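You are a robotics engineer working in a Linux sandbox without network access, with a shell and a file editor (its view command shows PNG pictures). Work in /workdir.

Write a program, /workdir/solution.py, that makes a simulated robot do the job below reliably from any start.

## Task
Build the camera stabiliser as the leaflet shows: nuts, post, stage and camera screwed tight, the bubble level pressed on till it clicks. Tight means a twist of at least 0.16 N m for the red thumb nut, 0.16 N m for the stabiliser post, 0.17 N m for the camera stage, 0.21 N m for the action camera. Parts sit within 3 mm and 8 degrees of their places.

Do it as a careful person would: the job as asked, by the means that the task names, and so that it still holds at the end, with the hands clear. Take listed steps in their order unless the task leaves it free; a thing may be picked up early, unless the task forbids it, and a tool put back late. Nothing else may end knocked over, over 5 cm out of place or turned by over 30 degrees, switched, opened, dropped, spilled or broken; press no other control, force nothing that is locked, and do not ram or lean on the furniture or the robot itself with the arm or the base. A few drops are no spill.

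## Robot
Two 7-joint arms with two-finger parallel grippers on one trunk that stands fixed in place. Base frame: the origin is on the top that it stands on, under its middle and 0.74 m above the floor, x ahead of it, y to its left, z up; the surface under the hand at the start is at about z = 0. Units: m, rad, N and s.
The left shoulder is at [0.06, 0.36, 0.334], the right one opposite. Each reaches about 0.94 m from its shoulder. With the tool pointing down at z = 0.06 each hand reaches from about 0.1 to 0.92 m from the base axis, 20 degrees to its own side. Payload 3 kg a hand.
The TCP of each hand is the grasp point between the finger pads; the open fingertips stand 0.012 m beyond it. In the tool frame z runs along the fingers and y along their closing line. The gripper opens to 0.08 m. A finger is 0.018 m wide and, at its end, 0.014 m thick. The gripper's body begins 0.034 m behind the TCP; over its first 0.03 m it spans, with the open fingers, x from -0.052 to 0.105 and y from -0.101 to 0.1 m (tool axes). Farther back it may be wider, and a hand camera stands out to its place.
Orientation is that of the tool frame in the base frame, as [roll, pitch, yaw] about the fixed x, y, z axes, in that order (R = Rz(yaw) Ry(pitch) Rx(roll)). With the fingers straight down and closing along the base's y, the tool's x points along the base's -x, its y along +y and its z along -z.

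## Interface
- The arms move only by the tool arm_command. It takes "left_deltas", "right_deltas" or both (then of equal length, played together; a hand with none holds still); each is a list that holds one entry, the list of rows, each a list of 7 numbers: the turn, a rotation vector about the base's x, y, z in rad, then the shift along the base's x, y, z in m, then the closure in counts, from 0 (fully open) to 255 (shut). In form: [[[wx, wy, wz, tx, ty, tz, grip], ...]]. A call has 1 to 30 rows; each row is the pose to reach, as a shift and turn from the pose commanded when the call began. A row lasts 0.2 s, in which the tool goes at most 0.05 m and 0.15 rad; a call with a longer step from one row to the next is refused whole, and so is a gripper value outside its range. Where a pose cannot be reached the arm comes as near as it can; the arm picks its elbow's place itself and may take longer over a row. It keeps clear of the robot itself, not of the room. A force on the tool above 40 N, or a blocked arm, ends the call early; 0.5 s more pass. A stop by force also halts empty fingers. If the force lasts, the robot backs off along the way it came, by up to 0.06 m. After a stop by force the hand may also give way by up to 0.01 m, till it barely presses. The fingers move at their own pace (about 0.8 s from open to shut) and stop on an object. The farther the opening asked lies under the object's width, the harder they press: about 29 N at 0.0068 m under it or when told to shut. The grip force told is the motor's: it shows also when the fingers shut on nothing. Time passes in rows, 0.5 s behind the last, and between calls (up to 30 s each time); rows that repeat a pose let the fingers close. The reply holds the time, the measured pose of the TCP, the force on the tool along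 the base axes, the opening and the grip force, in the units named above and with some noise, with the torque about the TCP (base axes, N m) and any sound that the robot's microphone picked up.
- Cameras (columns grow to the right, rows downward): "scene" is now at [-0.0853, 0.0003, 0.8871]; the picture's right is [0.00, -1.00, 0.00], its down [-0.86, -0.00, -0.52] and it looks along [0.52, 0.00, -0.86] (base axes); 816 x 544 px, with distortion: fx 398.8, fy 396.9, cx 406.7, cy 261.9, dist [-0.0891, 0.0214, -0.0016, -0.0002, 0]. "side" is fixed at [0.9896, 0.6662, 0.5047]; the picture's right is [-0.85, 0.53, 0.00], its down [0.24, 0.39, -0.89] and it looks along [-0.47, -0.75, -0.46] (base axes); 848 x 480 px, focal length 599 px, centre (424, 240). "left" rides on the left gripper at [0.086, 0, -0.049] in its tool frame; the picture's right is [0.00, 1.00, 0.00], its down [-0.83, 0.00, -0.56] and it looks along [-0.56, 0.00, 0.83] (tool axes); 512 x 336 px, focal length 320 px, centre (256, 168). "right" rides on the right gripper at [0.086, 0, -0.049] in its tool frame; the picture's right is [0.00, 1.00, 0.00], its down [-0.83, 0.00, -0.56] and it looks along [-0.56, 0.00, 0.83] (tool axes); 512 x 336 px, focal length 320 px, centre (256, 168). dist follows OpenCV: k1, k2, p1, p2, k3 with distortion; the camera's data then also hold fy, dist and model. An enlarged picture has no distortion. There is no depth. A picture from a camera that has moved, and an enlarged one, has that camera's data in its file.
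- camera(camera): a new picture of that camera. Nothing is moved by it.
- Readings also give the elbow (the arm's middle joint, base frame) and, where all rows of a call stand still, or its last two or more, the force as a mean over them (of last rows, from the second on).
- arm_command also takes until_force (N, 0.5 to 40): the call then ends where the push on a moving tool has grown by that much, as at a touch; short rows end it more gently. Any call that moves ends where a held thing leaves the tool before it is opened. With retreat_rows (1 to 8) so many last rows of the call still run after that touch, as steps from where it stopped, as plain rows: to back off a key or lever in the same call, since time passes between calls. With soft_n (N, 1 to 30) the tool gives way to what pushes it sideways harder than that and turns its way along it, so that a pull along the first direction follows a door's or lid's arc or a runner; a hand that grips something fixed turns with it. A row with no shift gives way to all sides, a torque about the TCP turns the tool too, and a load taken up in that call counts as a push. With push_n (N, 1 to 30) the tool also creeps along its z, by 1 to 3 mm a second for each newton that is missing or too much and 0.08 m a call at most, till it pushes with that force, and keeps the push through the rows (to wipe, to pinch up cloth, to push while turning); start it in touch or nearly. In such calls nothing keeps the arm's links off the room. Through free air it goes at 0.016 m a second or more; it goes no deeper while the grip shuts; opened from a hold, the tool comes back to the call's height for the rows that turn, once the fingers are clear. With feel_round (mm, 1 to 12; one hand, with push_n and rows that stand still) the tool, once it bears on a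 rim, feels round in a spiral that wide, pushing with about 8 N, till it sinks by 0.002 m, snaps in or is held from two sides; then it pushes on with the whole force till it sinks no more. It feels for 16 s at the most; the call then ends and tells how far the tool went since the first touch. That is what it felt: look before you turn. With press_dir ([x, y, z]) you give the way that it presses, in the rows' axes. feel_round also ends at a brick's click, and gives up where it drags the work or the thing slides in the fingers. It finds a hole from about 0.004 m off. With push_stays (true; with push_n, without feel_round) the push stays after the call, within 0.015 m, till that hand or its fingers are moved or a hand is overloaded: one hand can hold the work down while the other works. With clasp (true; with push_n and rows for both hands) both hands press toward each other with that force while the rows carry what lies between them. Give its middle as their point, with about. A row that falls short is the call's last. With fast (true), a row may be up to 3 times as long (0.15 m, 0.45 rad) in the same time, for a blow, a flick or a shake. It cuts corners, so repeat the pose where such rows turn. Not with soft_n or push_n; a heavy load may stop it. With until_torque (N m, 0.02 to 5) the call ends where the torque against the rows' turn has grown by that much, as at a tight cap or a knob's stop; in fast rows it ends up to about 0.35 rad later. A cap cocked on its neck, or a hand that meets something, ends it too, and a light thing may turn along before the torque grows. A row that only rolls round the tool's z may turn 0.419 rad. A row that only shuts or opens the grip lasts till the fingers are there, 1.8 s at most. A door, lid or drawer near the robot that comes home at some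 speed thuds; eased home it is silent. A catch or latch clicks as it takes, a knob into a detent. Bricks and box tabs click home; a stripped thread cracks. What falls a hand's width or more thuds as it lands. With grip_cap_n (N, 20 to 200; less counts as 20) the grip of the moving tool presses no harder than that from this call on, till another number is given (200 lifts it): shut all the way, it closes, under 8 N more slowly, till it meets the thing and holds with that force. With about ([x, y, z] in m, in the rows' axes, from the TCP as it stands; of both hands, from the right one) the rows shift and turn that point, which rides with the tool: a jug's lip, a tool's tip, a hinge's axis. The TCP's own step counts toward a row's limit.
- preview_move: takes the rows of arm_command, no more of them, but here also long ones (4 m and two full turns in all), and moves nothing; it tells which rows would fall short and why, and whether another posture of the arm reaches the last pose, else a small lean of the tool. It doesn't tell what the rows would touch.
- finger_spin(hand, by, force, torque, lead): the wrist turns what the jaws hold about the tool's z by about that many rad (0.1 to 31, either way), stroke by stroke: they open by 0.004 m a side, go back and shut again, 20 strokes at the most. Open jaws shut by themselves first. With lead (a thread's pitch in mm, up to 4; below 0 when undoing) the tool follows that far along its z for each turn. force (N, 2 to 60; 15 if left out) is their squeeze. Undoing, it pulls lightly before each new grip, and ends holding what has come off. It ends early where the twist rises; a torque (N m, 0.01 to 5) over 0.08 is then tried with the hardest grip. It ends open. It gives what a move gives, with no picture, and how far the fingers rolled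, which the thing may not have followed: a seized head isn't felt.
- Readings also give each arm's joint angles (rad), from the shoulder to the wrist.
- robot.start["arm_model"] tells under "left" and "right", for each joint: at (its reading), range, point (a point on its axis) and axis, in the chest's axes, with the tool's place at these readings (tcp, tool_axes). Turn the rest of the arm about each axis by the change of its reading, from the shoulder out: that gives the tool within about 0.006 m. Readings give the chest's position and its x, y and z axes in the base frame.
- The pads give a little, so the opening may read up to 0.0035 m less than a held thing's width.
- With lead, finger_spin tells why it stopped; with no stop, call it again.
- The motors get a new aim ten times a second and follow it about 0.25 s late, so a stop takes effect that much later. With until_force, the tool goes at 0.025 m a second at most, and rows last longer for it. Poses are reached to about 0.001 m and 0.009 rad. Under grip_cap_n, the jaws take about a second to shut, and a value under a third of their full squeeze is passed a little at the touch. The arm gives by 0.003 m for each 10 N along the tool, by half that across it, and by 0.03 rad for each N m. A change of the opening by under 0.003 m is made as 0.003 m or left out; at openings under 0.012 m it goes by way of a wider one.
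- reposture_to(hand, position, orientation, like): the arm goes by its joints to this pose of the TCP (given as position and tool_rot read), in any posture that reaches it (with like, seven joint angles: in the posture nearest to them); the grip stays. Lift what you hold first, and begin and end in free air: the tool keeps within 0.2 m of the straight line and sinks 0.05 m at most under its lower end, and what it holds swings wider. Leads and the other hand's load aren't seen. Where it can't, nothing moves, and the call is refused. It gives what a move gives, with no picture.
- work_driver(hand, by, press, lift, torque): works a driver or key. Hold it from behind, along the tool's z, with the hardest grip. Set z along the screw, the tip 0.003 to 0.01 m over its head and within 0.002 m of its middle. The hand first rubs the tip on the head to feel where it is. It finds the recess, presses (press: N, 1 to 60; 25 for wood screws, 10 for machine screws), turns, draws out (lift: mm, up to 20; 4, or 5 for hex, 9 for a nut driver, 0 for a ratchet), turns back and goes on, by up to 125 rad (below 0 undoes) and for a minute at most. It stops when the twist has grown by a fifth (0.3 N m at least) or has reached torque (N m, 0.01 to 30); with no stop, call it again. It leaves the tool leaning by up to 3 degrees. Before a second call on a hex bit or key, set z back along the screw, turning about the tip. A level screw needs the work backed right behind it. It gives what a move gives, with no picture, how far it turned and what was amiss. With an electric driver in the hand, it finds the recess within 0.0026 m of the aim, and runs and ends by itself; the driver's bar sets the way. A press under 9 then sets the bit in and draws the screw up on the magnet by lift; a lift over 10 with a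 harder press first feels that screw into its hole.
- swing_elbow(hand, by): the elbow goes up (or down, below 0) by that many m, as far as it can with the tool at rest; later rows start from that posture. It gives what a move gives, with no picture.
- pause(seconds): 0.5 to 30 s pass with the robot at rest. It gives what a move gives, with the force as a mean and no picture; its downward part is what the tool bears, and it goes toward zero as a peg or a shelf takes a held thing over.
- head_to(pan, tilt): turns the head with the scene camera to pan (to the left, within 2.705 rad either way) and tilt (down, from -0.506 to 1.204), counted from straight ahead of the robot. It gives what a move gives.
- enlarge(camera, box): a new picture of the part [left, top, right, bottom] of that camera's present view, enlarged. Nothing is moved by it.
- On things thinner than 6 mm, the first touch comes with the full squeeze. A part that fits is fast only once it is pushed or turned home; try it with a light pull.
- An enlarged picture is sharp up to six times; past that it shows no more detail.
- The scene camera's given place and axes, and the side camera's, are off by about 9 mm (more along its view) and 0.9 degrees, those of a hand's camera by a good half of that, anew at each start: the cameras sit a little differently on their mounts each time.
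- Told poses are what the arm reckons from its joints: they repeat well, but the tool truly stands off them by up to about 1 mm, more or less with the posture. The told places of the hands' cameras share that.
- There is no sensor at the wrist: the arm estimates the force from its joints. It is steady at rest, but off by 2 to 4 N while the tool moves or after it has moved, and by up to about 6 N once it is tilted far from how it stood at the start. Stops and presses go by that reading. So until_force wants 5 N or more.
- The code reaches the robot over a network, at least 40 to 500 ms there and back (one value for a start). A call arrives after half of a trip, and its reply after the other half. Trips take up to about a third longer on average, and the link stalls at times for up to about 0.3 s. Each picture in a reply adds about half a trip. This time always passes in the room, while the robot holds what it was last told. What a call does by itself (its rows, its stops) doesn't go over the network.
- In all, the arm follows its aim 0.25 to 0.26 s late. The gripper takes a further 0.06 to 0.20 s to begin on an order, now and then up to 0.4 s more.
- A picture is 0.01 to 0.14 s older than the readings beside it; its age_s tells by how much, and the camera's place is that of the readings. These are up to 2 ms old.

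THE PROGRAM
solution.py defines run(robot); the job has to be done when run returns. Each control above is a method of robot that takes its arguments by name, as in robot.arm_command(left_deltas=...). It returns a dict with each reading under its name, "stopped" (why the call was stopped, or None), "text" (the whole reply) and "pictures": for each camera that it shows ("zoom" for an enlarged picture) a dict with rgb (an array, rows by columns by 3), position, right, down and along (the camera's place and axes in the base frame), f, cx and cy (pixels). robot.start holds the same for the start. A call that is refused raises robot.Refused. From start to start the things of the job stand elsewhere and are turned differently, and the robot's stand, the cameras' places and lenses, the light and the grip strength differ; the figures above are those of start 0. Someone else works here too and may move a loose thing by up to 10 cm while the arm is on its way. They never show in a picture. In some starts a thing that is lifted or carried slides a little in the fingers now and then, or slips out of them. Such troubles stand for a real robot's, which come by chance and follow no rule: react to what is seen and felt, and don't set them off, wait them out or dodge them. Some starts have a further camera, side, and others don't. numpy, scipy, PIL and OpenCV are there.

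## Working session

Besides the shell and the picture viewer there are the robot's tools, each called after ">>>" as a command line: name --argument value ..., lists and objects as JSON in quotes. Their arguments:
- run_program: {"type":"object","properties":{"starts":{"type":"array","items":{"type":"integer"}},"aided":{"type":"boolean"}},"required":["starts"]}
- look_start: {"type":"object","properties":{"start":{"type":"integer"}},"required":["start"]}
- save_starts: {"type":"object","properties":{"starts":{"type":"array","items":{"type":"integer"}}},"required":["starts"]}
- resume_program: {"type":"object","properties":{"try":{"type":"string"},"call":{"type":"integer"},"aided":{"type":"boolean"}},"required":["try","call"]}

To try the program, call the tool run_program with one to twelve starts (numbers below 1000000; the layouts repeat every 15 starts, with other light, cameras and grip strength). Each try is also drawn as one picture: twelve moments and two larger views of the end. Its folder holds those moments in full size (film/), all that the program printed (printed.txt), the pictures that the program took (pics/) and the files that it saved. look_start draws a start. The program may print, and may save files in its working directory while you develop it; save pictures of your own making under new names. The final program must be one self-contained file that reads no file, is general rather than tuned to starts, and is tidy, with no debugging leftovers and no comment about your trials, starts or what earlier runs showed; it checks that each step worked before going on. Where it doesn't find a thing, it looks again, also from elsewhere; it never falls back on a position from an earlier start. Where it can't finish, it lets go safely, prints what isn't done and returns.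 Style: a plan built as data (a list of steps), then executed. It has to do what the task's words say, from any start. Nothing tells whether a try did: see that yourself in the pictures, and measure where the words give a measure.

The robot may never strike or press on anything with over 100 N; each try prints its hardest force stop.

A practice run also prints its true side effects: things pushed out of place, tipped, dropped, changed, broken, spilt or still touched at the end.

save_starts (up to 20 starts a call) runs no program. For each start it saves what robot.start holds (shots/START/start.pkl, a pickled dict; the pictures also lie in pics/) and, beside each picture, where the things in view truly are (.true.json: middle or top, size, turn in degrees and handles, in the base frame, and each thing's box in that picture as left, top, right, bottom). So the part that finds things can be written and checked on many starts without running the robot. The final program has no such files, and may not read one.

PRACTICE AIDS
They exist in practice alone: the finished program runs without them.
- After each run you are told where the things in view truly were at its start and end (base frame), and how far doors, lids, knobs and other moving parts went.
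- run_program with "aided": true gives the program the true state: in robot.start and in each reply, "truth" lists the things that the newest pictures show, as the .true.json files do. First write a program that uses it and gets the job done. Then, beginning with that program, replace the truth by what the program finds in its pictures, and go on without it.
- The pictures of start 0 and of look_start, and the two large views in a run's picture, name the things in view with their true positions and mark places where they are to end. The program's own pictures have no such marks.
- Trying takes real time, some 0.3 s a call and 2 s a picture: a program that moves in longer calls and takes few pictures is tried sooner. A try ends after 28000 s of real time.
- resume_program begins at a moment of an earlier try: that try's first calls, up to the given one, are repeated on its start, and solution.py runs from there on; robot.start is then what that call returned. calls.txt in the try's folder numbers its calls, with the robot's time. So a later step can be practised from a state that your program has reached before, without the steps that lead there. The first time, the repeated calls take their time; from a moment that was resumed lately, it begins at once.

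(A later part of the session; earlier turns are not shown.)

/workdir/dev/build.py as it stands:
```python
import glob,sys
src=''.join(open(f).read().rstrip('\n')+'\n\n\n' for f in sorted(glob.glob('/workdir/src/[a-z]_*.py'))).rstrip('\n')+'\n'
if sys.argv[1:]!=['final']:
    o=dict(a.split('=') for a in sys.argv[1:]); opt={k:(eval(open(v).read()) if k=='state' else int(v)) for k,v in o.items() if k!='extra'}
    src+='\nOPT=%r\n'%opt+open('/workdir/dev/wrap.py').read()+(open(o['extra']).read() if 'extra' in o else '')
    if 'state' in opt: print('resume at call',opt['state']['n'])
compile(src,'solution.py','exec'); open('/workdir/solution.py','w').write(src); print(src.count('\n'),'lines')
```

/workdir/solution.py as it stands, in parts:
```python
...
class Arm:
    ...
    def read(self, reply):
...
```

```bash
cd /workdir && cat src/f_job.py | sed -n 1,420p
```

```text
# ---------------------------------------------------------------------------- the job

THREAD_PITCH = 1.25 * MM
HOVER = 0.045
TOUCH, PULL, PRESS = 8, 1.5, 30  # N
SPRING = 2 / MM                  # N by which a pull counts less for each m that the part comes up
BEARS = 0.09                     # N m that a freely running thread seldom takes
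NUDGE, LAST_BIT = 0.05, 1.0      # rad: a trial twist, and the end of a thread, which is run down slowly


def around(point, radius):
    return point + radius * np.vstack([np.eye(3), -np.eye(3)])


class Eyes:
    """Finds things and keeps the model of the bench up to date."""

    def __init__(self, robot, bench, arms):
        self.robot, self.bench, self.arms = robot, bench, arms
        self.head, self.head_pose = Camera(robot, "scene", bench), None
        self.dismissed = []

    def from_head(self, centre, width):
        return self.head.view(self.head.enlarge(self.head_pose, centre + np.outer((-0.5, 0.5), Y * width)))

    def halves(self):
        return [self.from_head(self.bench.mat.pose.p * (0.93, 1, 0) + Y * y, 0.74) for y in (-0.21, 0.21)]

    def first_survey(self):
        """Finds the mat, the foot and the leaflet, and tunes the head camera on the mat's edges."""
        bench = self.bench
        for arm in self.arms:
            arm.park()
        self.robot.head_to(pan=0, tilt=1.0)
        self.head_pose = camera_pose(self.robot.camera(camera="scene")["pictures"]["scene"])
        wide = self.from_head(X * 0.42, 1.3)
        wide.mat_colour = self.head.mat_colour = wide.colour_at(grid((0.4, 0.6, 0.02), (-0.2, 0.2, 0.02), 0))
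        ahead = grid((0.3, 0.7, 0.01), (-0.55, 0.55, 0.01), 0)
        bench.mat = bench.candidates(wide, MAT, wide.middle_of("mat", ahead), [])[0]
        halves = self.halves()
        sheet = Thing(Kind("sheet", MAT.solids[:1]), bench.mat.pose)
        self.head.mount = fit([sheet], [v.only("mat") for v in halves], (40, 25, 15, 8, 4, 3),
                              (30, 30, 0, 0, 0, 5), mount=True)
        bench.mat.pose = sheet.pose
        for view in (wide, *halves):
            view.pose = view.told @ self.head.mount
        between_arms = grid((0.1, 0.3, 0.005), (-0.27, 0.27, 0.005), 0.14)
        bench.fixtures = bench.candidates(wide, LEAFLET, wide.middle_of("paper", between_arms), [])[:1]
        self.find_foot(wide, halves)
        for thing in bench.recognise(halves, {PEG: 1, **{k: k.count for k in PARTS}}, bench.in_area, bench.things):
            (bench.fixtures if thing.kind is PEG else bench.loose).append(thing)

    def find_foot(self, wide, halves):
        bench = self.bench
        found = bench.recognise([wide], {FOOT: 1}, bench.in_area, [bench.mat, *bench.fixtures])
        if not found:
            raise Failed("the foot is not to be seen")
        fit(found, halves, (3, 2, 2), (10, 10, 0, 0, 0, 2))
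        pose = upright(found[0].pose.p, np.pi / 2 + wrapped(found[0].pose.yaw - np.pi / 2, np.pi))
        bench.built = bench.built or [Thing(FOOT, pose)]
        bench.move_work(pose)

    def lacking(self):
        there = [t.kind for t in (*self.bench.built, *self.bench.loose)]
        return {kind: kind.count - there.count(kind) for kind in PARTS if kind.count > there.count(kind)}

    def unsearched(self, points):
        return self.bench.in_area(points) & np.all([norm((points - p)[..., :2]) > 0.015 for p in self.dismissed], 0)

    def forget(self, thing):
        """Strikes a part off the list; if it was doubtful, its place is passed over from now on."""
        self.bench.loose.remove(thing)
        if thing.score < CLEAR:
            self.dismissed.append(thing.centre)

    def survey(self):
        """Looks the whole bench over again with the head camera."""
        bench = self.bench
        for arm in self.arms:
            arm.park()
        halves = self.halves()
        if self.seek_work(halves, (0,))[0] < CLEAR:
            self.find_foot(self.from_head(bench.mat.pose.p, 1.1), halves)
        bench.loose = [t for t in bench.loose if likeness([t], halves, bench.apart_from(t)) > CLEAR]
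        bench.loose += bench.recognise(halves, self.lacking(), self.unsearched, bench.things)

    def search(self, kind):
        """Sweeps the bench with the hand cameras till a part of this kind turns up."""
        bench = self.bench
        for y, x in product(np.linspace(-0.42, 0.42, 7), (-0.13, 0.11)):
            place = bench.mat.pose((y, x, MAT_HEIGHT))
            arm = self.take(self.nearest_arms(place)[0])
            try:
                view = self.look(arm, around(place, 0.16), 0.32)
            except OutOfReach:
                continue
            found = bench.recognise([view], self.lacking(), self.unsearched, bench.things)
            bench.loose += [thing for thing in found if thing.score > (PLAUSIBLE + CLEAR) / 2]
            if any(t.kind is kind for t in bench.loose):
                return

    def nearest_arms(self, point):
        return sorted(self.arms, key=lambda arm: norm(arm.shoulder - point))

    def take(self, arm):
        """Clears the field for one arm."""
        arm.other.park()
        return arm

    def look(self, arm, points, distance, thing=None, unlike=None, lean=0, margin=WIDE):
        """Brings the hand camera to where it sees the points, or a thing among them, and takes a view."""
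        centre = (points.min(0) + points.max(0)) / 2
        sights = thing.hull[::7] if thing else centre + (points - centre) * 0.1 + Z * 0.02
        others = self.bench.apart_from(thing, self.bench.mat)
        options = []
        for yaw, farther, tip in product(np.arange(0, 360, 30) * DEG, (0, 0.05, 0.11, 0.18), {lean, 20, -15}):
            R = turn(Z * yaw) @ turn(-Y * tip * DEG) @ DOWN
            pose = Pose(centre - R @ arm.lens(Z * (distance + farther)), R)
            if Course(arm).is_clear([pose], margin):
                cost = 6 * farther + 0.02 * abs(tip - lean) + 0.1 * abs(lean_and_roll(arm.pose, pose)[1])
                cost += 0.15 * abs(wrapped(yaw)) + 4 * hidden(sights, pose(arm.lens.p), others).mean()
                ray = np.insert(np.linspace(centre, pose(arm.lens.p), 8), 3, 0.01, axis=1)
                cost += 60 * self.bench.intrusion(np.vstack([hand_at(pose.shifted(-Z * 0.02), FULL_GAP), ray]))
                if unlike:
                    cost += 2 * max(0.0, 0.8 - angle_between(unlike.pose.axis, R @ arm.lens.axis))
                options.append((cost, pose))
        for _, pose in sorted(options, key=lambda o: o[0]):
            course = Course(arm, FULL_GAP).travel(pose, margin)
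            if course:
                arm.run(course)
                return arm.snap(points)
        raise OutOfReach("found no place to look from")

    def calibrate(self, arm):
        """Finds how a hand camera sits on its mount, from views all round the foot."""
        bench, views = self.bench, []
        first = not any(a.calibrated for a in self.arms)
        seen_from_head, others = bench.foot.pose, bench.apart_from(bench.mat, bench.foot)
        view = self.look(arm, around(bench.foot.centre, 0.16), 0.27, bench.foot, margin=0.035)
        foot = bench.candidates(view, FOOT, view.project(bench.foot.centre), others)[0]
        if foot.score < PLAUSIBLE:
            raise Failed("the foot is not where it was")
        views.append(view)
        outward = np.sign(arm.shoulder[1])
        for yaw, tip, distance, along in ((55, 0, 0.2, 0.06), (30, 25, 0.22, -0.07), (0, 0, 0.14, -0.07),
                                          (-10, -12, 0.15, 0.07), (-50, 20, 0.2, 0.07), (-90, 0, 0.24, 0),
                                          (-130, 10, 0.18, -0.06), (-175, 0, 0.16, 0.03)):
            for farther in (0, 0.04, 0.08, 0.13):
                R = turn(Z * yaw * DEG * outward) @ turn(-Y * tip * DEG) @ DOWN
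                pose = Pose(foot.centre + Y * along - R @ arm.lens(Z * (distance + farther)), R)
                course = Course(arm, FULL_GAP).travel(pose, 0.035)
                if course and course.is_clear([pose], 0.03):
                    arm.run(course)
                    views.append(arm.snap(np.vstack([foot.hull, around(foot.centre, 0.12)])))
                    fit([foot], views[-1:], (12, 8, 4), (10, 10, 0, 0, 0, 3), others)
                    arm.camera.mount = fit([foot], views, (10, 6, 3, 2), (10, 10, 0, 0, 0, 2), others, mount=True)
                    break
        arm.camera.mount = fit([foot], views, (2, 1.5, 1, 1), (3, 3, 0, 0, 0, 1), others, mount=True)
        if len(views) < 5 or min(likeness([foot], [v], others) for v in views) < PLAUSIBLE:
            arm.camera.mount = Pose()
            raise Failed("the views of the foot do not agree")
        arm.calibrated = True
        yaw = seen_from_head.yaw + wrapped(foot.pose.yaw - seen_from_head.yaw, np.pi)
        motion = upright(np.r_[foot.pose.p[:2], MAT_HEIGHT], yaw) @ seen_from_head.inverse()
        head_was_off = first and norm(foot.pose.p - seen_from_head.p) < 0.03
        for thing in bench.things if head_was_off else bench.built:
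            thing.pose = motion @ thing.pose
        if head_was_off:
            self.head.mount = self.head_pose.inverse() @ motion @ self.head_pose @ self.head.mount

    def examine(self, arm, thing):
        """Measures a loose part from two sides, and brings its neighbours up to date."""
        bench, kind, place = self.bench, thing.kind, thing.centre
        first = self.look(arm, around(place, 0.12), 0.17 + 1.5 * kind.radius, thing)

        def near(points):
            return norm((points - place)[..., :2]) < 0.115

        stale = [t for t in bench.loose if t is thing or norm((t.centre - place)[:2]) < 0.09 and t.kind is not POST
                 and first.in_sight(t.hull[::7], bench.apart_from(t, bench.mat)).mean() > 0.7]
        found = bench.recognise([first], Counter(t.kind for t in stale), near, bench.apart_from(*stale), stale)
        for old, new in sorted(product(stale, found), key=lambda pair: norm(pair[0].centre - pair[1].centre)):
            if old.kind is new.kind and old in stale and new in found:
                old.pose, old.score = new.pose, new.score
                stale.remove(old)
                found.remove(new)
        if thing in stale:
            self.forget(thing)
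            raise Failed(f"the {kind.name} is not where it was seen")
        views = [first, self.look(arm, around(thing.centre, kind.radius + 0.025), 0.13 + 1.5 * kind.radius, thing, first)]
        best = bench.resolve(thing, views)
        if min(likeness([best], [view], bench.apart_from(thing)) for view in views) < PLAUSIBLE:
            self.forget(thing)
            raise Failed(f"the two views of the {kind.name} do not agree")
        if kind.reversible and best.pose.axis[2] < 0:
            best.pose = best.pose.turned(best.pose.R[:, 0] * np.pi, best.centre)
        if best.pose.tilt < 3 * DEG:
            best.pose = best.pose.turned(swing(best.pose.axis, Z), best.centre)
        height = bench.height_over_ground(kind, best.pose)
        thing.pose, thing.score = best.pose.shifted(-Z * height * (abs(height) < 2.5 * MM)), best.score

    def seek_work(self, views, yaws, also_hiding=()):
        """The likeness and the foot's pose of the work's best fit, begun from these turns. The handle swings freely."""
        bench, found = self.bench, []
        rigid = [t for t in bench.built if t.kind is not HANDLE]
        others = [*bench.apart_from(bench.mat, *rigid), *also_hiding]
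        for yaw in yaws:
            work = [t.moved(Pose().turned(Z * yaw * DEG, bench.foot.pose.p)) for t in rigid]
            fit(work, views, (8, 5, 3, 2, 1) if found else (4, 3, 2, 1), (4, 4, 0, 0, 0, 2), others)
            score = likeness(work, views, others, enough=60)
            if score > CLEAR:
                return score, work[0].pose
            found.append((score * (0.7 if yaw else 0.85 if found else 1), work[0].pose))
        return max(found, key=lambda f: f[0])

    def follow_work(self, view, also_hiding, twisted=False):
        """Follows the work, which stands loose on the mat and is dragged round by a hard twist."""
        score, pose = self.seek_work([view], (0, 0, *range(-4, -60, -5), 4, 9) if twisted else (0, 0), also_hiding)
        if score < PLAUSIBLE:
            raise Failed("the work is not where it was")
        self.bench.move_work(pose)

    def relate(self, part, pivot):
        """Finds with the head camera how a held part hangs over the work, turned about the upright through a pivot."""
        bench = self.bench
        view = self.from_head((part.centre + bench.foot.centre) / 2, 0.36)
        score, seen = self.seek_work([view], (0, 0), [part])
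        if score < PLAUSIBLE or norm(seen.p - bench.foot.pose.p) > 6 * MM:
            raise Failed("the work is not where it was")
        view.pose = view.pose.shifted(bench.foot.pose.p - seen.p)
        part = copy(part)
        fit([part], [view], (4, 3, 2, 1.5), (0.3, 0.7, 0.3, 0, 0, 2), bench.things, about=pivot)
        return part


class Job:
    def __init__(self, robot, plan):
        self.robot, self.bench, self.to_do = robot, Bench(), list(plan)
        self.arms = [Arm(robot, side, self.bench) for side in ("right", "left")]
        self.arms[1].other, self.arms[0].other = self.arms
        self.eyes = Eyes(robot, self.bench, self.arms)
        self.missed = []     # the poses of grasps that did not work
        self.pending = None  # the part that is on its pin but not yet known to be home
        self.turned = 0.0    # how far that part has been screwed on

    # ---- places

    def seat(self, step):
        return self.bench.foot.pose @ Pose(np.array(step.seat) * MM)

    def pin(self, step):
        """The built part that carries a step's pin, and the pin's tip in that part's frame."""
        seat, tips = self.seat(step), []
        for thing in self.bench.built:
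            on_axis = norm(seat.local(thing.hull)[:, :2]) < 2 * MM
            if on_axis.any():
                tips.append((np.r_[seat.p[:2], thing.hull[on_axis, 2].max()], thing))
        tip, thing = max(tips, key=lambda t: t[0][2])
        return thing, thing.pose.local(tip)

    @contextmanager
    def foreseen(self, thing):
        """The bench as it will be when a loose part has its turn."""
        bench = self.bench
        now = bench.built, bench.loose
        earlier = [step for step in takewhile(lambda step: step.kind is not thing.kind, self.to_do) if step.seat]
        bench.built = [*bench.built, *(Thing(step.kind, self.seat(step)) for step in earlier)]
        bench.loose = [thing, *(t for t in bench.loose if t is not thing and all(s.kind is not t.kind for s in earlier))]
        try:
            yield
        finally:
            bench.built, bench.loose = now

    # ---- taking and laying down

    def effort(self, arm, grasp):
        """What speaks against a grasp: its own cost, the wrist's way there, and earlier misses like it."""
        pose = grasp.pose
        misses = sum(norm(p.p - pose.p) < 0.02 and angle_between(p.axis, pose.axis) < 15 * DEG
                     and abs(p.R[:, 1] @ pose.R[:, 1]) > 0.9 for p in self.missed)
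        return grasp.cost + 0.08 * abs(lean_and_roll(arm.pose, pose)[1]) + 2 * misses

    def way_to_grasp(self, arm, thing, grasp):
        """The course to just before a grasp, and the one that goes on till the part is lifted."""
        before = Course(arm, grasp.gap).but(load=None).travel(grasp.before)
        lifted = before.straight(grasp.pose, close_to=[thing])
        return before, lifted.straight(grasp.pose.shifted(Z * BACK_OFF), HAIR, [thing]).but(load=grasp.load)

    def mounting_grasp(self, arm, thing, step, tries=24):
        """A grasp with which a part can be brought to its seat, and the course to it, if there is one."""
        for grasp in sorted(grasps(self.bench, thing, True), key=lambda g: self.effort(arm, g))[:tries]:
            course, lifted = self.way_to_grasp(arm, thing, grasp)
            with self.bench.without(thing):
                if lifted and self.way_to_seat(lifted, step):
                    return grasp, course
        return None

    def restaging_grasp(self, arm, thing, tries=200):
        """The grasp after which a part can be laid down best, the course to it and its cost, if there is one."""
        ranked, ways = [], {}
        for grasp in grasps(self.bench, thing, False):
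            load = grasp.load
            alike = tuple(np.r_[grasp.pose.R[2], load.pose.axis, 50 * load.centre, 10 * grasp.gap].round(2))
            if alike not in ways:
                ways[alike] = landings(load, grasp.pose.R, grasp.gap)
            if ways[alike]:
                ranked.append((ways[alike][0][0] + self.effort(arm, grasp), grasp))
        for cost, grasp in sorted(ranked, key=lambda r: r[0])[:tries]:
            course, lifted = self.way_to_grasp(arm, thing, grasp)
            if lifted:
                return grasp, course, cost
        return None

    def work_left(self, arm, thing):
        """What it would cost to get a part that lies so ready for mounting: nothing if it is."""
        with self.foreseen(thing):
            if self.mounting_grasp(arm, thing, next(s for s in self.to_do if s.kind is thing.kind), 6):
                return 0
            return 1 + (self.restaging_grasp(arm, thing, 10) or [99])[-1]

    def grip(self, arm, thing, grasp, course):
        """Goes to a part, takes a last look at it and closes the fingers on it."""
        arm.run(course)
        others = self.bench.apart_from(thing)
        view, seen = arm.snap(around(thing.centre, thing.kind.radius + 0.012)), copy(thing)
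        fit([seen], [view], (3, 2, 1), (1.5, 1.5, 0.2, 0, 0, 0 if thing.kind.round else 2), others)
        if view.in_sight(seen.hull, others).mean() > 0.5 and likeness([seen], [view], others) < PLAUSIBLE:
            raise Failed(f"the {thing.kind.name} has moved")
        goal = seen.pose @ thing.pose.inverse() @ grasp.pose
        arm.go(goal.shifted(-goal.axis * (BACK_OFF - 0.01)))
        self.missed.append(goal)
        if all(arm.go(goal, step, until_force=TOUCH) and (goal.p - arm.pose.p) @ goal.axis > 2.5 * MM
               for step in (0.01, 0.003)):
            raise Failed(f"the fingers met something on their way to the {thing.kind.name}")
        arm.set_gap(0)
        if abs(arm.gap - grasp.width + 1.5 * MM) > 3.5 * MM:
            raise Failed(f"the fingers did not close well on the {thing.kind.name}")
        self.missed.pop()
        arm.load = seen.moved(arm.pose.inverse())
        arm.load.pose = arm.load.pose.shifted(Y * (grasp.load.pose.p - arm.load.pose.p))

    def lift(self, arm, thing):
        self.bench.loose.remove(thing)
        if thing.kind is POST and thing.pose.tilt < DEG:
            self.bench.fixtures.append(Thing(PIN, thing.pose))
        arm.go(arm.aim.shifted(Z * 0.02), 0.007)
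        if arm.go(arm.aim.shifted(Z * (BACK_OFF - 0.02)), 0.02):
            raise Failed(f"the {thing.kind.name} does not come up")

    def measure_load(self, arm, view):
        """Finds how the held part lies in the fingers now, for it may have slid, and returns it in the base frame."""
        found = []
        for slid in (0, 4 * MM, 8 * MM):
            part = arm.load.moved(view.tool.shifted(-Z * slid))
            spin = 0 if part.kind.round and part.pose.tilt < 0.2 else 4
            fit([part], [view], (5, 3, 2, 1.5, 1), (2, 2, 2, 4, 4, spin), about=view.tool.p)
            found.append((likeness([part], [view]) * (0.88 if slid else 1), part))
        score, part = max(found, key=lambda f: f[0])
        if view.in_sight(part.hull, []).mean() > 0.25:
            if score < PLAUSIBLE * 0.6:
                raise Failed(f"the {part.kind.name} does not lie in the fingers as it should")
            arm.load = part.moved(view.tool.inverse())
        return arm.load.moved(view.tool)

    def let_go(self, arm):
        """Opens the fingers and backs off."""
        arm.load = None
        arm.set_gap(min(FULL_GAP, arm.gap + 0.012))
        arm.go(arm.aim.shifted(-arm.aim.axis * BACK_OFF), 0.02)

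    def placings(self, arm):
        """Ways to put the held part on a free spot: the course there, the tool's pose and how it comes to lie."""
        bench, load, gap = self.bench, arm.load, min(FULL_GAP, arm.gap + 0.012)
        spots = free_spots(bench, load.kind, arm.shoulder)
        for (_, landing), spot in product(landings(load, arm.pose.R, gap)[:10], spots):
            poses, back = [upright(spot, yaw) @ landing for yaw in np.arange(0, 360, 30) * DEG], unit(arm.shoulder - spot)
            for pose in sorted(poses, key=lambda p: abs(lean_and_roll(arm.pose, p)[1]) + 2 * p.axis @ back):
                part, hand = load.moved(pose), Course(arm, gap)
                away = line(pose, pose.shifted(-pose.axis * BACK_OFF), 0.01)
                if not (hand.is_clear([pose, *away], 0.01, [part])
                        and bench.is_clear(np.insert(part.hull + Z * 3 * MM, 3, 0, axis=1), 0.012, [part])):
                    continue
                course = hand.travel(pose.shifted(Z * 0.035))
                if course.straight(pose, close_to=[part]).straight(away[-1], close_to=[part]):
                    up = max((*load.kind.ready, *load.kind.rests), key=lambda up: part.pose.R[2] @ up)
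                    part.pose = part.pose.turned(swing(part.pose.R @ up, Z), part.centre)
                    yield course, pose, part.moved(Pose(-Z * bench.height_over_ground(part.kind, part.pose)))

    def lay_down(self, arm):
        """Puts the held part on the mat, as nearly ready for mounting as can be."""
        options = []
        for course, pose, part in islice(self.placings(arm), 16):
            options.append((self.work_left(arm, part), course, pose, part))
            if not options[-1][0]:
                break
        if not options:
            raise Failed(f"found no place to put the {arm.load.kind.name} down")
        _, course, pose, part = min(options, key=lambda option: option[0])
        arm.run(course)
        arm.go(pose, 0.01, until_force=TOUCH)
        self.bench.loose.append(part)
        self.let_go(arm)

    def restage(self, arm, thing):
        """Moves a part to where it is easier to take, and sets it upright. Tells whether it could."""
        way = self.restaging_grasp(arm, thing)
        if way:
            self.grip(arm, thing, *way[:2])
            self.lift(arm, thing)
            self.measure_load(arm, arm.snap(arm.load.moved(arm.pose).hull))
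            self.lay_down(arm)
        return bool(way)

    def choose(self, kind):
        """The loose part of a kind that is surest to be one, searched for if need be."""
        for find in (self.eyes.survey, lambda: self.eyes.search(kind)):
            if not any(t.kind is kind for t in self.bench.loose):
                find()
        things = [t for t in self.bench.loose if t.kind is kind]
        if not things:
```

```bash
cd /workdir && sed -n 420,860p src/f_job.py
```

```text
        if not things:
            self.eyes.dismissed = []
            raise Failed(f"no {kind.name} is to be seen")
        return min(things, key=lambda t: (t.score < CLEAR) + norm(t.centre - self.bench.foot.centre))

    def fetch(self, step):
        """Takes a part so that it can be mounted; it is restaged first where it lies badly."""
        thing = self.choose(step.kind)
        for _ in range(5):
            for arm in self.eyes.nearest_arms(thing.centre + Y * step.side * 0.15):
                try:
                    self.eyes.examine(self.eyes.take(arm), thing)
                except OutOfReach:
                    continue
                way = self.mounting_grasp(arm, thing, step)
                if way:
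                    self.grip(arm, thing, *way)
                    self.lift(arm, thing)
                    return arm
                if self.restage(arm, thing):
                    thing = self.bench.loose[-1]
                    break
            else:
                break
        self.eyes.forget(thing)
        raise Failed(f"found no way to take the {step.kind.name}")

    # ---- mounting

    def lowest(self, tool, tip):
        """A tool pose, raised so far that the palm stays over a pin's tip."""
        return raised(tool, tip[2] - PALM + 3 * MM) if norm((tool.p - tip)[:2]) < 0.02 else tool

    def way_to_seat(self, course, step):
        """The course, carried on till its load hangs over its pin."""
        seat, (carrier, tip) = self.seat(step), self.pin(step)
        tip = carrier.pose(tip)
        yaws = sorted(range(-180, 180, 15), key=abs) if step.heading is None else [step.heading]
        tools = [seat @ upright((0, 0, 0), yaw * DEG) @ course.load.pose.inverse() for yaw in yaws]
        if step.kind.round:
            tools.sort(key=lambda t: abs(lean_and_roll(course.pose, t)[1]) + abs(wrapped(t.yaw - np.pi)))
        elif tools[0].axis[2] > -0.9:
            tools.sort(key=lambda t: -t.axis @ (Y * -np.sign(course.arm.shoulder[1]) + 0.3 * X))
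        for tool in tools:
            low = self.lowest(tool.shifted(Z * MM), tip)
            opened = course.but(gap=min(FULL_GAP, course.gap + 0.012 * (course.arm.load is not None)))
            away = line(low, low.shifted(-low.axis * BACK_OFF), 0.01)
            if opened.is_clear([low, *away], CLOSE, self.bench.built):
                over = course.travel(tool.shifted(Z * (tip[2] - seat.p[2] + HOVER)))
                if over.straight(low, close_to=self.bench.built).straight(away[-1], close_to=self.bench.built):
                    return over
        return course.but(q=None)

    def free_roll(self, arm, sense):
        """How far the hand can roll where it is."""
        course = Course(arm)
        room = course.roll_room(sense)
        for angle in np.arange(0.2, room + 0.2, 0.2):
            if not course.is_clear([arm.pose.turned(Z * sense * angle).shifted(Z * 3 * MM)], CLOSE, self.bench.built):
                return angle - 0.2
        return room

    def line_up(self, arm, step):
        """Brings the held part over its pin by sight. Returns the pin's tip and the tool's pose at home."""
        for _ in range(3):
            carrier, tip = self.pin(step)
            part = arm.load.moved(arm.pose)
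            view = arm.snap(np.vstack([part.hull, around(carrier.pose(tip), 0.04)]))
            part = self.measure_load(arm, view)
            if arm.pose.axis[2] < -0.7:
                self.eyes.follow_work(view, [part])
                others, carrier = [part, *self.bench.apart_from(carrier, self.bench.mat)], copy(carrier)
                lean = 0.3 * (carrier.kind is POST)
                fit([carrier], [view], (2, 1.5, 1, 1), (1.5, 1.5, 0.1, lean, lean, 2), others, about=carrier.pose(tip))
            else:
                part = self.eyes.relate(part, arm.pose.p)
                arm.load = part.moved(arm.pose.inverse())
            tip = carrier.pose(tip)
            level = part.pose.turned(swing(part.pose.axis, Z))
            if step.heading is not None:
                level = upright(tip, self.seat(step).yaw + step.heading * DEG)
            over = Pose(np.r_[tip[:2], tip[2] + HOVER], level.R) @ arm.load.pose.inverse()
            if norm((part.pose.p - tip)[:2]) < 1.5 * MM and norm(turn_vector(level.R @ part.pose.R.T)) < 2 * DEG:
                break
            arm.go(over, 0.02)
        return tip, over.shifted(Z * (self.seat(step).p[2] - tip[2] - HOVER))

    def press(self, arm):
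        """Pushes down firmly and eases off again."""
        arm.go(arm.aim.shifted(-Z * 0.018), 0.001, until_force=PRESS)
        arm.go(raised(arm.aim, arm.pose.p[2]))

    def thread_bites(self, arm, step, entered):
        """Turns the held part a little under a light push: it has caught if it sinks in or stands a light pull.

        If it has not, it is turned back, so that the work cannot come up with it.
        """
        angle = min(0.9, self.free_roll(arm, -1))
        arm.roll(-angle, ROW_TURN, about=arm.pose(arm.load.pose.p), push_n=TOUCH)
        height, seated = arm.pose.p[2], arm.aim.shifted(Z * MM)
        bites = height < entered
        if not bites:
            arm.go(seated.shifted(Z * 5 * MM), 0.002)
            bites = -arm.force[2] - SPRING * (arm.pose.p[2] - height) > PULL
        arm.go(seated, 0.002)
        if bites:
            self.turned = angle
        else:
            back = min(angle + 0.3 * step.kind.round, self.free_roll(arm, 1))
            arm.roll(back, ROW_TURN, about=arm.pose(arm.load.pose.p))
        return bites

    def thread_on(self, arm, step):
        """Lowers the held part onto its pin, as far as it goes without turning."""
        for attempt in range(4):
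            tip, home = self.line_up(arm, step)
            length = tip[2] - self.seat(step).p[2]
            arm.settle(home.shifted(Z * (length + 3 * MM)), arm.load.pose.p)
            arm.clicked, self.turned, entered = False, 0.0, home.p[2] + length - step.entry * MM

            def slips_on(place):
                arm.go(Pose(np.r_[place.p[:2], self.lowest(home, tip).p[2]], place.R), 0.005, until_force=TOUCH)
                if step.push_fit and self.push_to_click(arm, step, home, False):
                    return True
                return arm.pose.p[2] < entered or step.turns and self.thread_bites(arm, step, entered)

            is_on = slips_on(home)
            if attempt and not is_on:
                arm.follow([arm.aim] * 3, push_n=TOUCH, feel_round=3 + attempt, press_dir=[0, 0, -1])
                is_on = slips_on(arm.aim)
            if is_on:
                return home.shifted((arm.pose.p - home.p) * (1, 1, 0))
            arm.go(raised(arm.aim, home.p[2] + length + HOVER), 0.01)
        raise Failed(f"the {step.kind.name} does not go onto its pin")

    def sight(self, arm, step, part):
        """Measures a part on its pin, from a second side if need be. Tells whether it is there."""
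        kind, view = step.kind, None
        reach = kind.radius if kind.round else 1.5 * kind.radius
        for _ in range(2):
            points = around(part.pose(Z * kind.height / 2), reach + 0.04)
            view = self.eyes.look(arm, points, 0.14 + 1.5 * reach, part, view)
            seen = self.find_on_pin(view, step, part)
            if seen.score > PLAUSIBLE:
                part.pose, part.score = seen.pose, seen.score
                return True
        return False

    def find_on_pin(self, view, step, part):
        bench, kind = self.bench, step.kind
        with bench.without(part):
            self.eyes.follow_work(view, [part], twisted=bool(step.turns))
            seat, (carrier, tip) = self.seat(step), self.pin(step)
            others, guesses = bench.apart_from(bench.mat), []
        highest = carrier.pose(tip)[2] - seat.p[2] if part is self.pending else MM
        for height, yaw in product(np.arange(0, highest, 3 * MM), range(0, 360, 360 if kind.round else 10)):
            pose = seat @ upright(Z * height, yaw * DEG) @ kind.hanging
            guesses.append(Thing(kind, pose))
            slide(view, guesses[-1], others, 1.5 * MM)
            guesses[-1].pose = pose
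        guesses = sorted(guesses, key=lambda g: -g.score)[:4]
        for guess in guesses:
            fit([guess], [view], (4, 3, 2, 1.5, 1), (0.2, 0.2, 3, 0, 0, 0 if kind.round else 8), others, about=seat.p)
            guess.score = likeness([guess], [view], others)
        return max(guesses, key=lambda g: g.score)

    def holds(self, arm, part):
        """The grasps for a part that sits on its pin, each with the course to just before it and on to it."""
        for grasp in sorted(grasps(self.bench, part, True),
                            key=lambda g: self.effort(arm, g) + 0.1 * abs(wrapped(g.pose.yaw - np.pi))):
            before = Course(arm, grasp.gap).travel(grasp.before)
            there = before.straight(grasp.pose, close_to=[part])
            if there:
                yield grasp, before, there

    def take_hold(self, arm, part):
        """Grips a part that sits on its pin, from above."""
        for grasp, course, _ in self.holds(arm, part):
            if grasp.pose.axis[2] < -0.99:
                return self.grip(arm, part, grasp, course)
        raise Failed(f"found no way to grip the {part.kind.name} on its pin")

    def drive(self, arm, step, drive_home, home, again):
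        """Drives the held part home and lets go of it. Tells whether that felt right."""
        if not self.pending:
            self.pending = arm.load.moved(arm.pose)
            self.bench.built.append(self.pending)
        try:
            with self.bench.without(self.pending):
                return drive_home(arm, step, home, again)
        finally:
            self.let_go(arm)

    def mount(self, step, drive_home):
        if self.pending:
            arm, felt_home = self.eyes.take(self.eyes.nearest_arms(self.pending.centre + Y * step.side)[0]), False
        else:
            arm = self.fetch(step)
            arm.run(self.way_to_seat(Course(arm), step))
            if step.turns and step.kind.round:
                arm.roll(max(0.0, self.free_roll(arm, 1) - 0.6))
            felt_home = self.drive(arm, step, drive_home, self.thread_on(arm, step), False)
        for tolerance in (3.2 * MM, 4.5 * MM, 4.5 * MM):
            if not self.sight(arm, step, self.pending):
                self.bench.built.remove(self.pending)
                self.pending = None
                raise Failed(f"the {step.kind.name} is not on its pin")
            height = self.pending.pose.p[2] - self.seat(step).p[2]
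            if felt_home and height < tolerance:
                self.pending.pose = upright(self.seat(step).p, self.pending.pose.yaw) @ step.kind.hanging
                self.pending = None
                return
            self.take_hold(arm, self.pending)
            felt_home = self.drive(arm, step, drive_home, arm.aim.shifted(-Z * height), True)
        raise Failed(f"the {step.kind.name} does not go home")

    def push_down(self, arm, step, home, again):
        if again:
            arm.go(home, 0.003, until_force=2 * TOUCH)
        return True

    def push_to_click(self, arm, step, home, again):
        if again or not arm.clicked:
            self.press(arm)
        return arm.clicked or again

    def try_twist(self, arm, gap):
        """Turns the held part on by a hair and opens the fingers. Returns the twist that this takes off the wrist."""
        arm.roll(-NUDGE, NUDGE * 0.6)
        twist, arm.load = arm.torque[2], None
        arm.set_gap(gap)
        return abs(twist - arm.torque[2])

    def turn_tight(self, arm, step, home, again):
        """Screws the held part down in strokes till, at the end of its thread, it bears its twist twice running."""
        width, axis, part, twists = arm.gap, arm.pose(arm.load.pose.p), self.pending, []
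        length = step.turns * 2 * np.pi
        give_up = max(self.turned, length) + 5 * np.pi
        if again:
            arm.go(home, 0.003, until_force=TOUCH)
            twists = [BEARS]  # it may be tight already
        for _ in range(int(3 * step.turns) + 18):
            room, before = self.free_roll(arm, -1) - 3 * NUDGE, arm.pose
            whole = min(room, max(abs(length - self.turned), 3 * NUDGE))
            quick = np.clip(length - LAST_BIT - self.turned, 0, whole)
            strokes = (quick, ROW_ROLL, 0.4), (whole - quick, 0.12 if width < 0.03 else 0.06, step.brake)
            for angle, rate, brake in strokes if room > 0.3 and not twists else ():
                sink = min(angle * THREAD_PITCH / (2 * np.pi), max(0.0, arm.aim.p[2] - home.p[2]))
                if angle > NUDGE and arm.roll(-angle, rate, sink, axis, until_torque=brake):
                    break
            twist = self.try_twist(arm, width + 0.012 if step.kind.round else FULL_GAP)
            twists = [*twists, twist] if twist > BEARS else []
            stroke = (0.2 + lean_and_roll(before, arm.pose)[1]) % (2 * np.pi) - 0.2
            part.pose, self.turned = part.pose.turned(-Z * stroke), self.turned + stroke
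            faces_ahead = step.kind.round or not DEG < wrapped(part.pose.yaw - self.seat(step).yaw) < 25 * DEG
            is_tight = min([0, 0, *twists][-2:]) > step.twist and self.turned > length - LAST_BIT
            if is_tight and faces_ahead or len(twists) == 7:
                return True
            if self.turned > give_up:
                break
            arm.relax()
            arm.go(Pose(np.r_[axis[:2], max(arm.aim.p[2], home.p[2])], turn(swing(arm.aim.axis, -Z)) @ arm.aim.R))
            if self.free_roll(arm, -1) < (2 * NUDGE if twists else 2):
                back = self.free_roll(arm, 1)
                arm.roll(back if step.kind.round else np.pi * (back >= np.pi))
            arm.set_gap(0)
            if abs(arm.gap - width) > 3 * MM:
                raise Failed(f"the {step.kind.name} has come off its thread")
            axis = arm.aim.p
        return False

    # ---- the steps

    def look_round(self, step):
        self.bench.clear()
        self.eyes.first_survey()

    def tune_cameras(self, step):
        for arm in self.arms[::-1]:
            if not arm.calibrated:
                self.eyes.calibrate(self.eyes.take(arm))

    def slide_on(self, step):
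        self.mount(step, self.push_down)

    def screw_on(self, step):
        self.mount(step, self.turn_tight)

    def press_on(self, step):
        self.mount(step, self.push_to_click)

    def stays_in_reach(self, thing):
        with self.foreseen(thing):
            roomy = [grasp for grasp in grasps(self.bench, thing, False) if grasp.margin == WIDE]
            return any(self.way_to_grasp(arm, thing, grasp)[1] for arm in self.arms for grasp in roomy[:12])

    def make_room(self, step):
        """Moves those parts away that no hand could reach beside the growing stabiliser."""
        self.finish(step)
        near = [t for t in self.bench.loose if t.kind is not POST and norm(t.centre - self.bench.foot.centre) < 0.22]
        for thing in [t for t in near if not self.stays_in_reach(t)]:
            arm = self.eyes.take(self.eyes.nearest_arms(thing.centre + Y * 0.15)[0])
            self.eyes.examine(arm, thing)
            self.restage(arm, thing)

    def way_to_swing(self, arm, part, pivot, angle):
        """The most of an angle by which a part can be swung in one grasp, that grasp and the course to it."""
        ways = []
        for grasp, before, course in islice(self.holds(arm, part), 12):
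            with self.bench.without(part):
                for partly in np.linspace(0, angle, int(abs(angle) / 0.25) + 2)[1:]:
                    pose = grasp.pose.turned(Z * partly, pivot)
                    course = course.straight(pose, close_to=self.bench.built)
                    if not course.straight(pose.shifted(-pose.axis * BACK_OFF), close_to=self.bench.built):
                        break
                    ways.append((partly, grasp, before))
                else:
                    break
        return max(ways, key=lambda way: abs(way[0]), default=None)

    def point_handle(self, step):
        """Swings the handle round on the post till it points as the leaflet shows."""
        seated, handle = next(s for s in PLAN if s.kind is HANDLE), next(t for t in self.bench.built if t.kind is HANDLE)
        arm = self.eyes.take(max(self.arms, key=lambda arm: norm(arm.pose.p - arm.berth.p)))
        for attempt in range(6):
            if not self.sight(arm, seated, handle):
                raise Failed("the handle is not to be seen on the post")
            seat = self.seat(seated)
            handle.pose = upright(seat.p, handle.pose.yaw) @ HANDLE.hanging
            off = wrapped(seat.yaw - handle.pose.yaw)
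            if abs(off) < 4 * DEG:
                return
            off += np.sign(off) * min(attempt, 2) * DEG
            way = self.way_to_swing(arm, handle, seat.p, off)
            if not way:
                arm = self.eyes.take(arm.other)
                continue
            self.grip(arm, handle, *way[1:])
            arm.roll(way[0], ROW_TURN, about=seat.p, until_torque=seated.brake)
            handle.pose = arm.load.moved(arm.pose).pose
            self.let_go(arm)
        raise Failed("the handle does not point ahead")

    def finish(self, step):
        for arm in self.arms:
            arm.park()

    # ---- carrying out the plan

    def free_hands(self):
        """After a failure: puts down what is held, and backs off."""
        for arm in self.arms:
            arm.aim = arm.pose
            with suppress(Failed, self.robot.Refused):
                if arm.load:
                    arm.go(raised(arm.pose, max(t.top for t in self.bench.built) + arm.load.kind.height + 0.04), 0.01)
                    self.lay_down(arm)
                    continue
            with suppress(Failed, self.robot.Refused):
                if arm.load:
                    arm.go(Pose(arm.pose.p * (1, 1, 0), arm.pose.R), 0.01, until_force=TOUCH)
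            with suppress(self.robot.Refused):
                if norm(arm.pose.p - arm.berth.p) > 0.01:
                    self.let_go(arm)

    def attempt(self, step):
        """Does a step, and after a failure looks round and tries again. Tells whether it is done."""
        for attempt in range(10 if step.needed else 2):
            try:
                if attempt and self.bench.built:
                    self.eyes.survey()
                step.action(self, step)
                return True
            except (Failed, self.robot.Refused) as trouble:
                print(f"{step.name}: {trouble}")
                self.free_hands()
        return False

    def carry_out(self):
        """Works through the plan. Returns the steps that are not done."""
        left_out = []
        while self.to_do:
            step = self.to_do[0]
            if not self.attempt(step):
                if step.needed:
                    with suppress(Failed, self.robot.Refused):
                        self.finish(step)
                    break
                left_out.append(step)
            self.to_do.pop(0)
        return left_out + self.to_do


@dataclass(eq=False)
class Step:
    name: str
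    action: object
    kind: Kind = None
    seat: tuple = None        # the part's place in the foot's frame, in mm
    turns: float = 0          # after which its thread begins to bear
    twist: float = 0          # N m that make it tight
    brake: float = 0.3        # N m at which a turn is broken off
    entry: float = np.inf     # mm by which it has surely slipped over its pin, without a pull to try it
    heading: float = None     # degrees against the foot at which it is set on, to face ahead when it is tight
    side: int = 1             # the hand that is preferred: 1 is the left one
    push_fit: bool = False
    needed: bool = True       # whether the later steps depend on it


STUDS = (STUD_SPACING, -STUD_SPACING)
PLAN = [
    Step("look round", Job.look_round),
    Step("tune the hand cameras", Job.tune_cameras),
    *[Step("put on a large counterweight", Job.slide_on, LARGE, (x, 0, z), entry=6, side=-1)
      for z in (12, 22) for x in STUDS],
    *[Step("put on a small counterweight", Job.slide_on, SMALL, (x, 0, 32), entry=6, side=-1) for x in STUDS],
    *[Step("screw on a thumb nut", Job.screw_on, NUT, (x, 0, 41), turns=6.41, twist=0.16, entry=3, side=-1)
      for x in STUDS],
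    Step("make room round the foot", Job.make_room, needed=False),
    Step("screw on the post", Job.screw_on, POST, (0, 0, 12), turns=3.96, twist=0.16, brake=0.22),
    Step("put on the bearing ring", Job.slide_on, RING, (0, 0, 128), entry=16),
    Step("put on the handle", Job.slide_on, HANDLE, (0, 0, 136), entry=16),
    Step("point the handle ahead", Job.point_handle, needed=False),
    Step("put on the collar", Job.slide_on, COLLAR, (0, 0, 156), entry=16),
    Step("screw on the stage", Job.screw_on, STAGE, (0, 0, 167.5), turns=2.96, twist=0.17),
    Step("screw on the camera", Job.screw_on, CAMERA, (0, 0, 189.5), turns=2.96, twist=0.21, heading=-4),
    Step("press on the bubble level", Job.press_on, LEVEL, (0, 0, 233.5), entry=3, push_fit=True),
    Step("point the handle ahead again", Job.point_handle, needed=False),
    Step("take the hands away", Job.finish),
]


def run(robot):
    not_done = Job(robot, PLAN).carry_out()
    print("Not done: " + ", ".join(step.name for step in not_done) if not_done else "The stabiliser is built.")
```

```bash
cd /workdir && python dev/build.py wall=7500 calls=1500 && python -c "import ast;ast.parse(open('solution.py').read())" && rm -rf tmp/src_028 && cp -r src tmp/src_028 && wc -l solution.py
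```

```text
2231 lines
2231 solution.py
```

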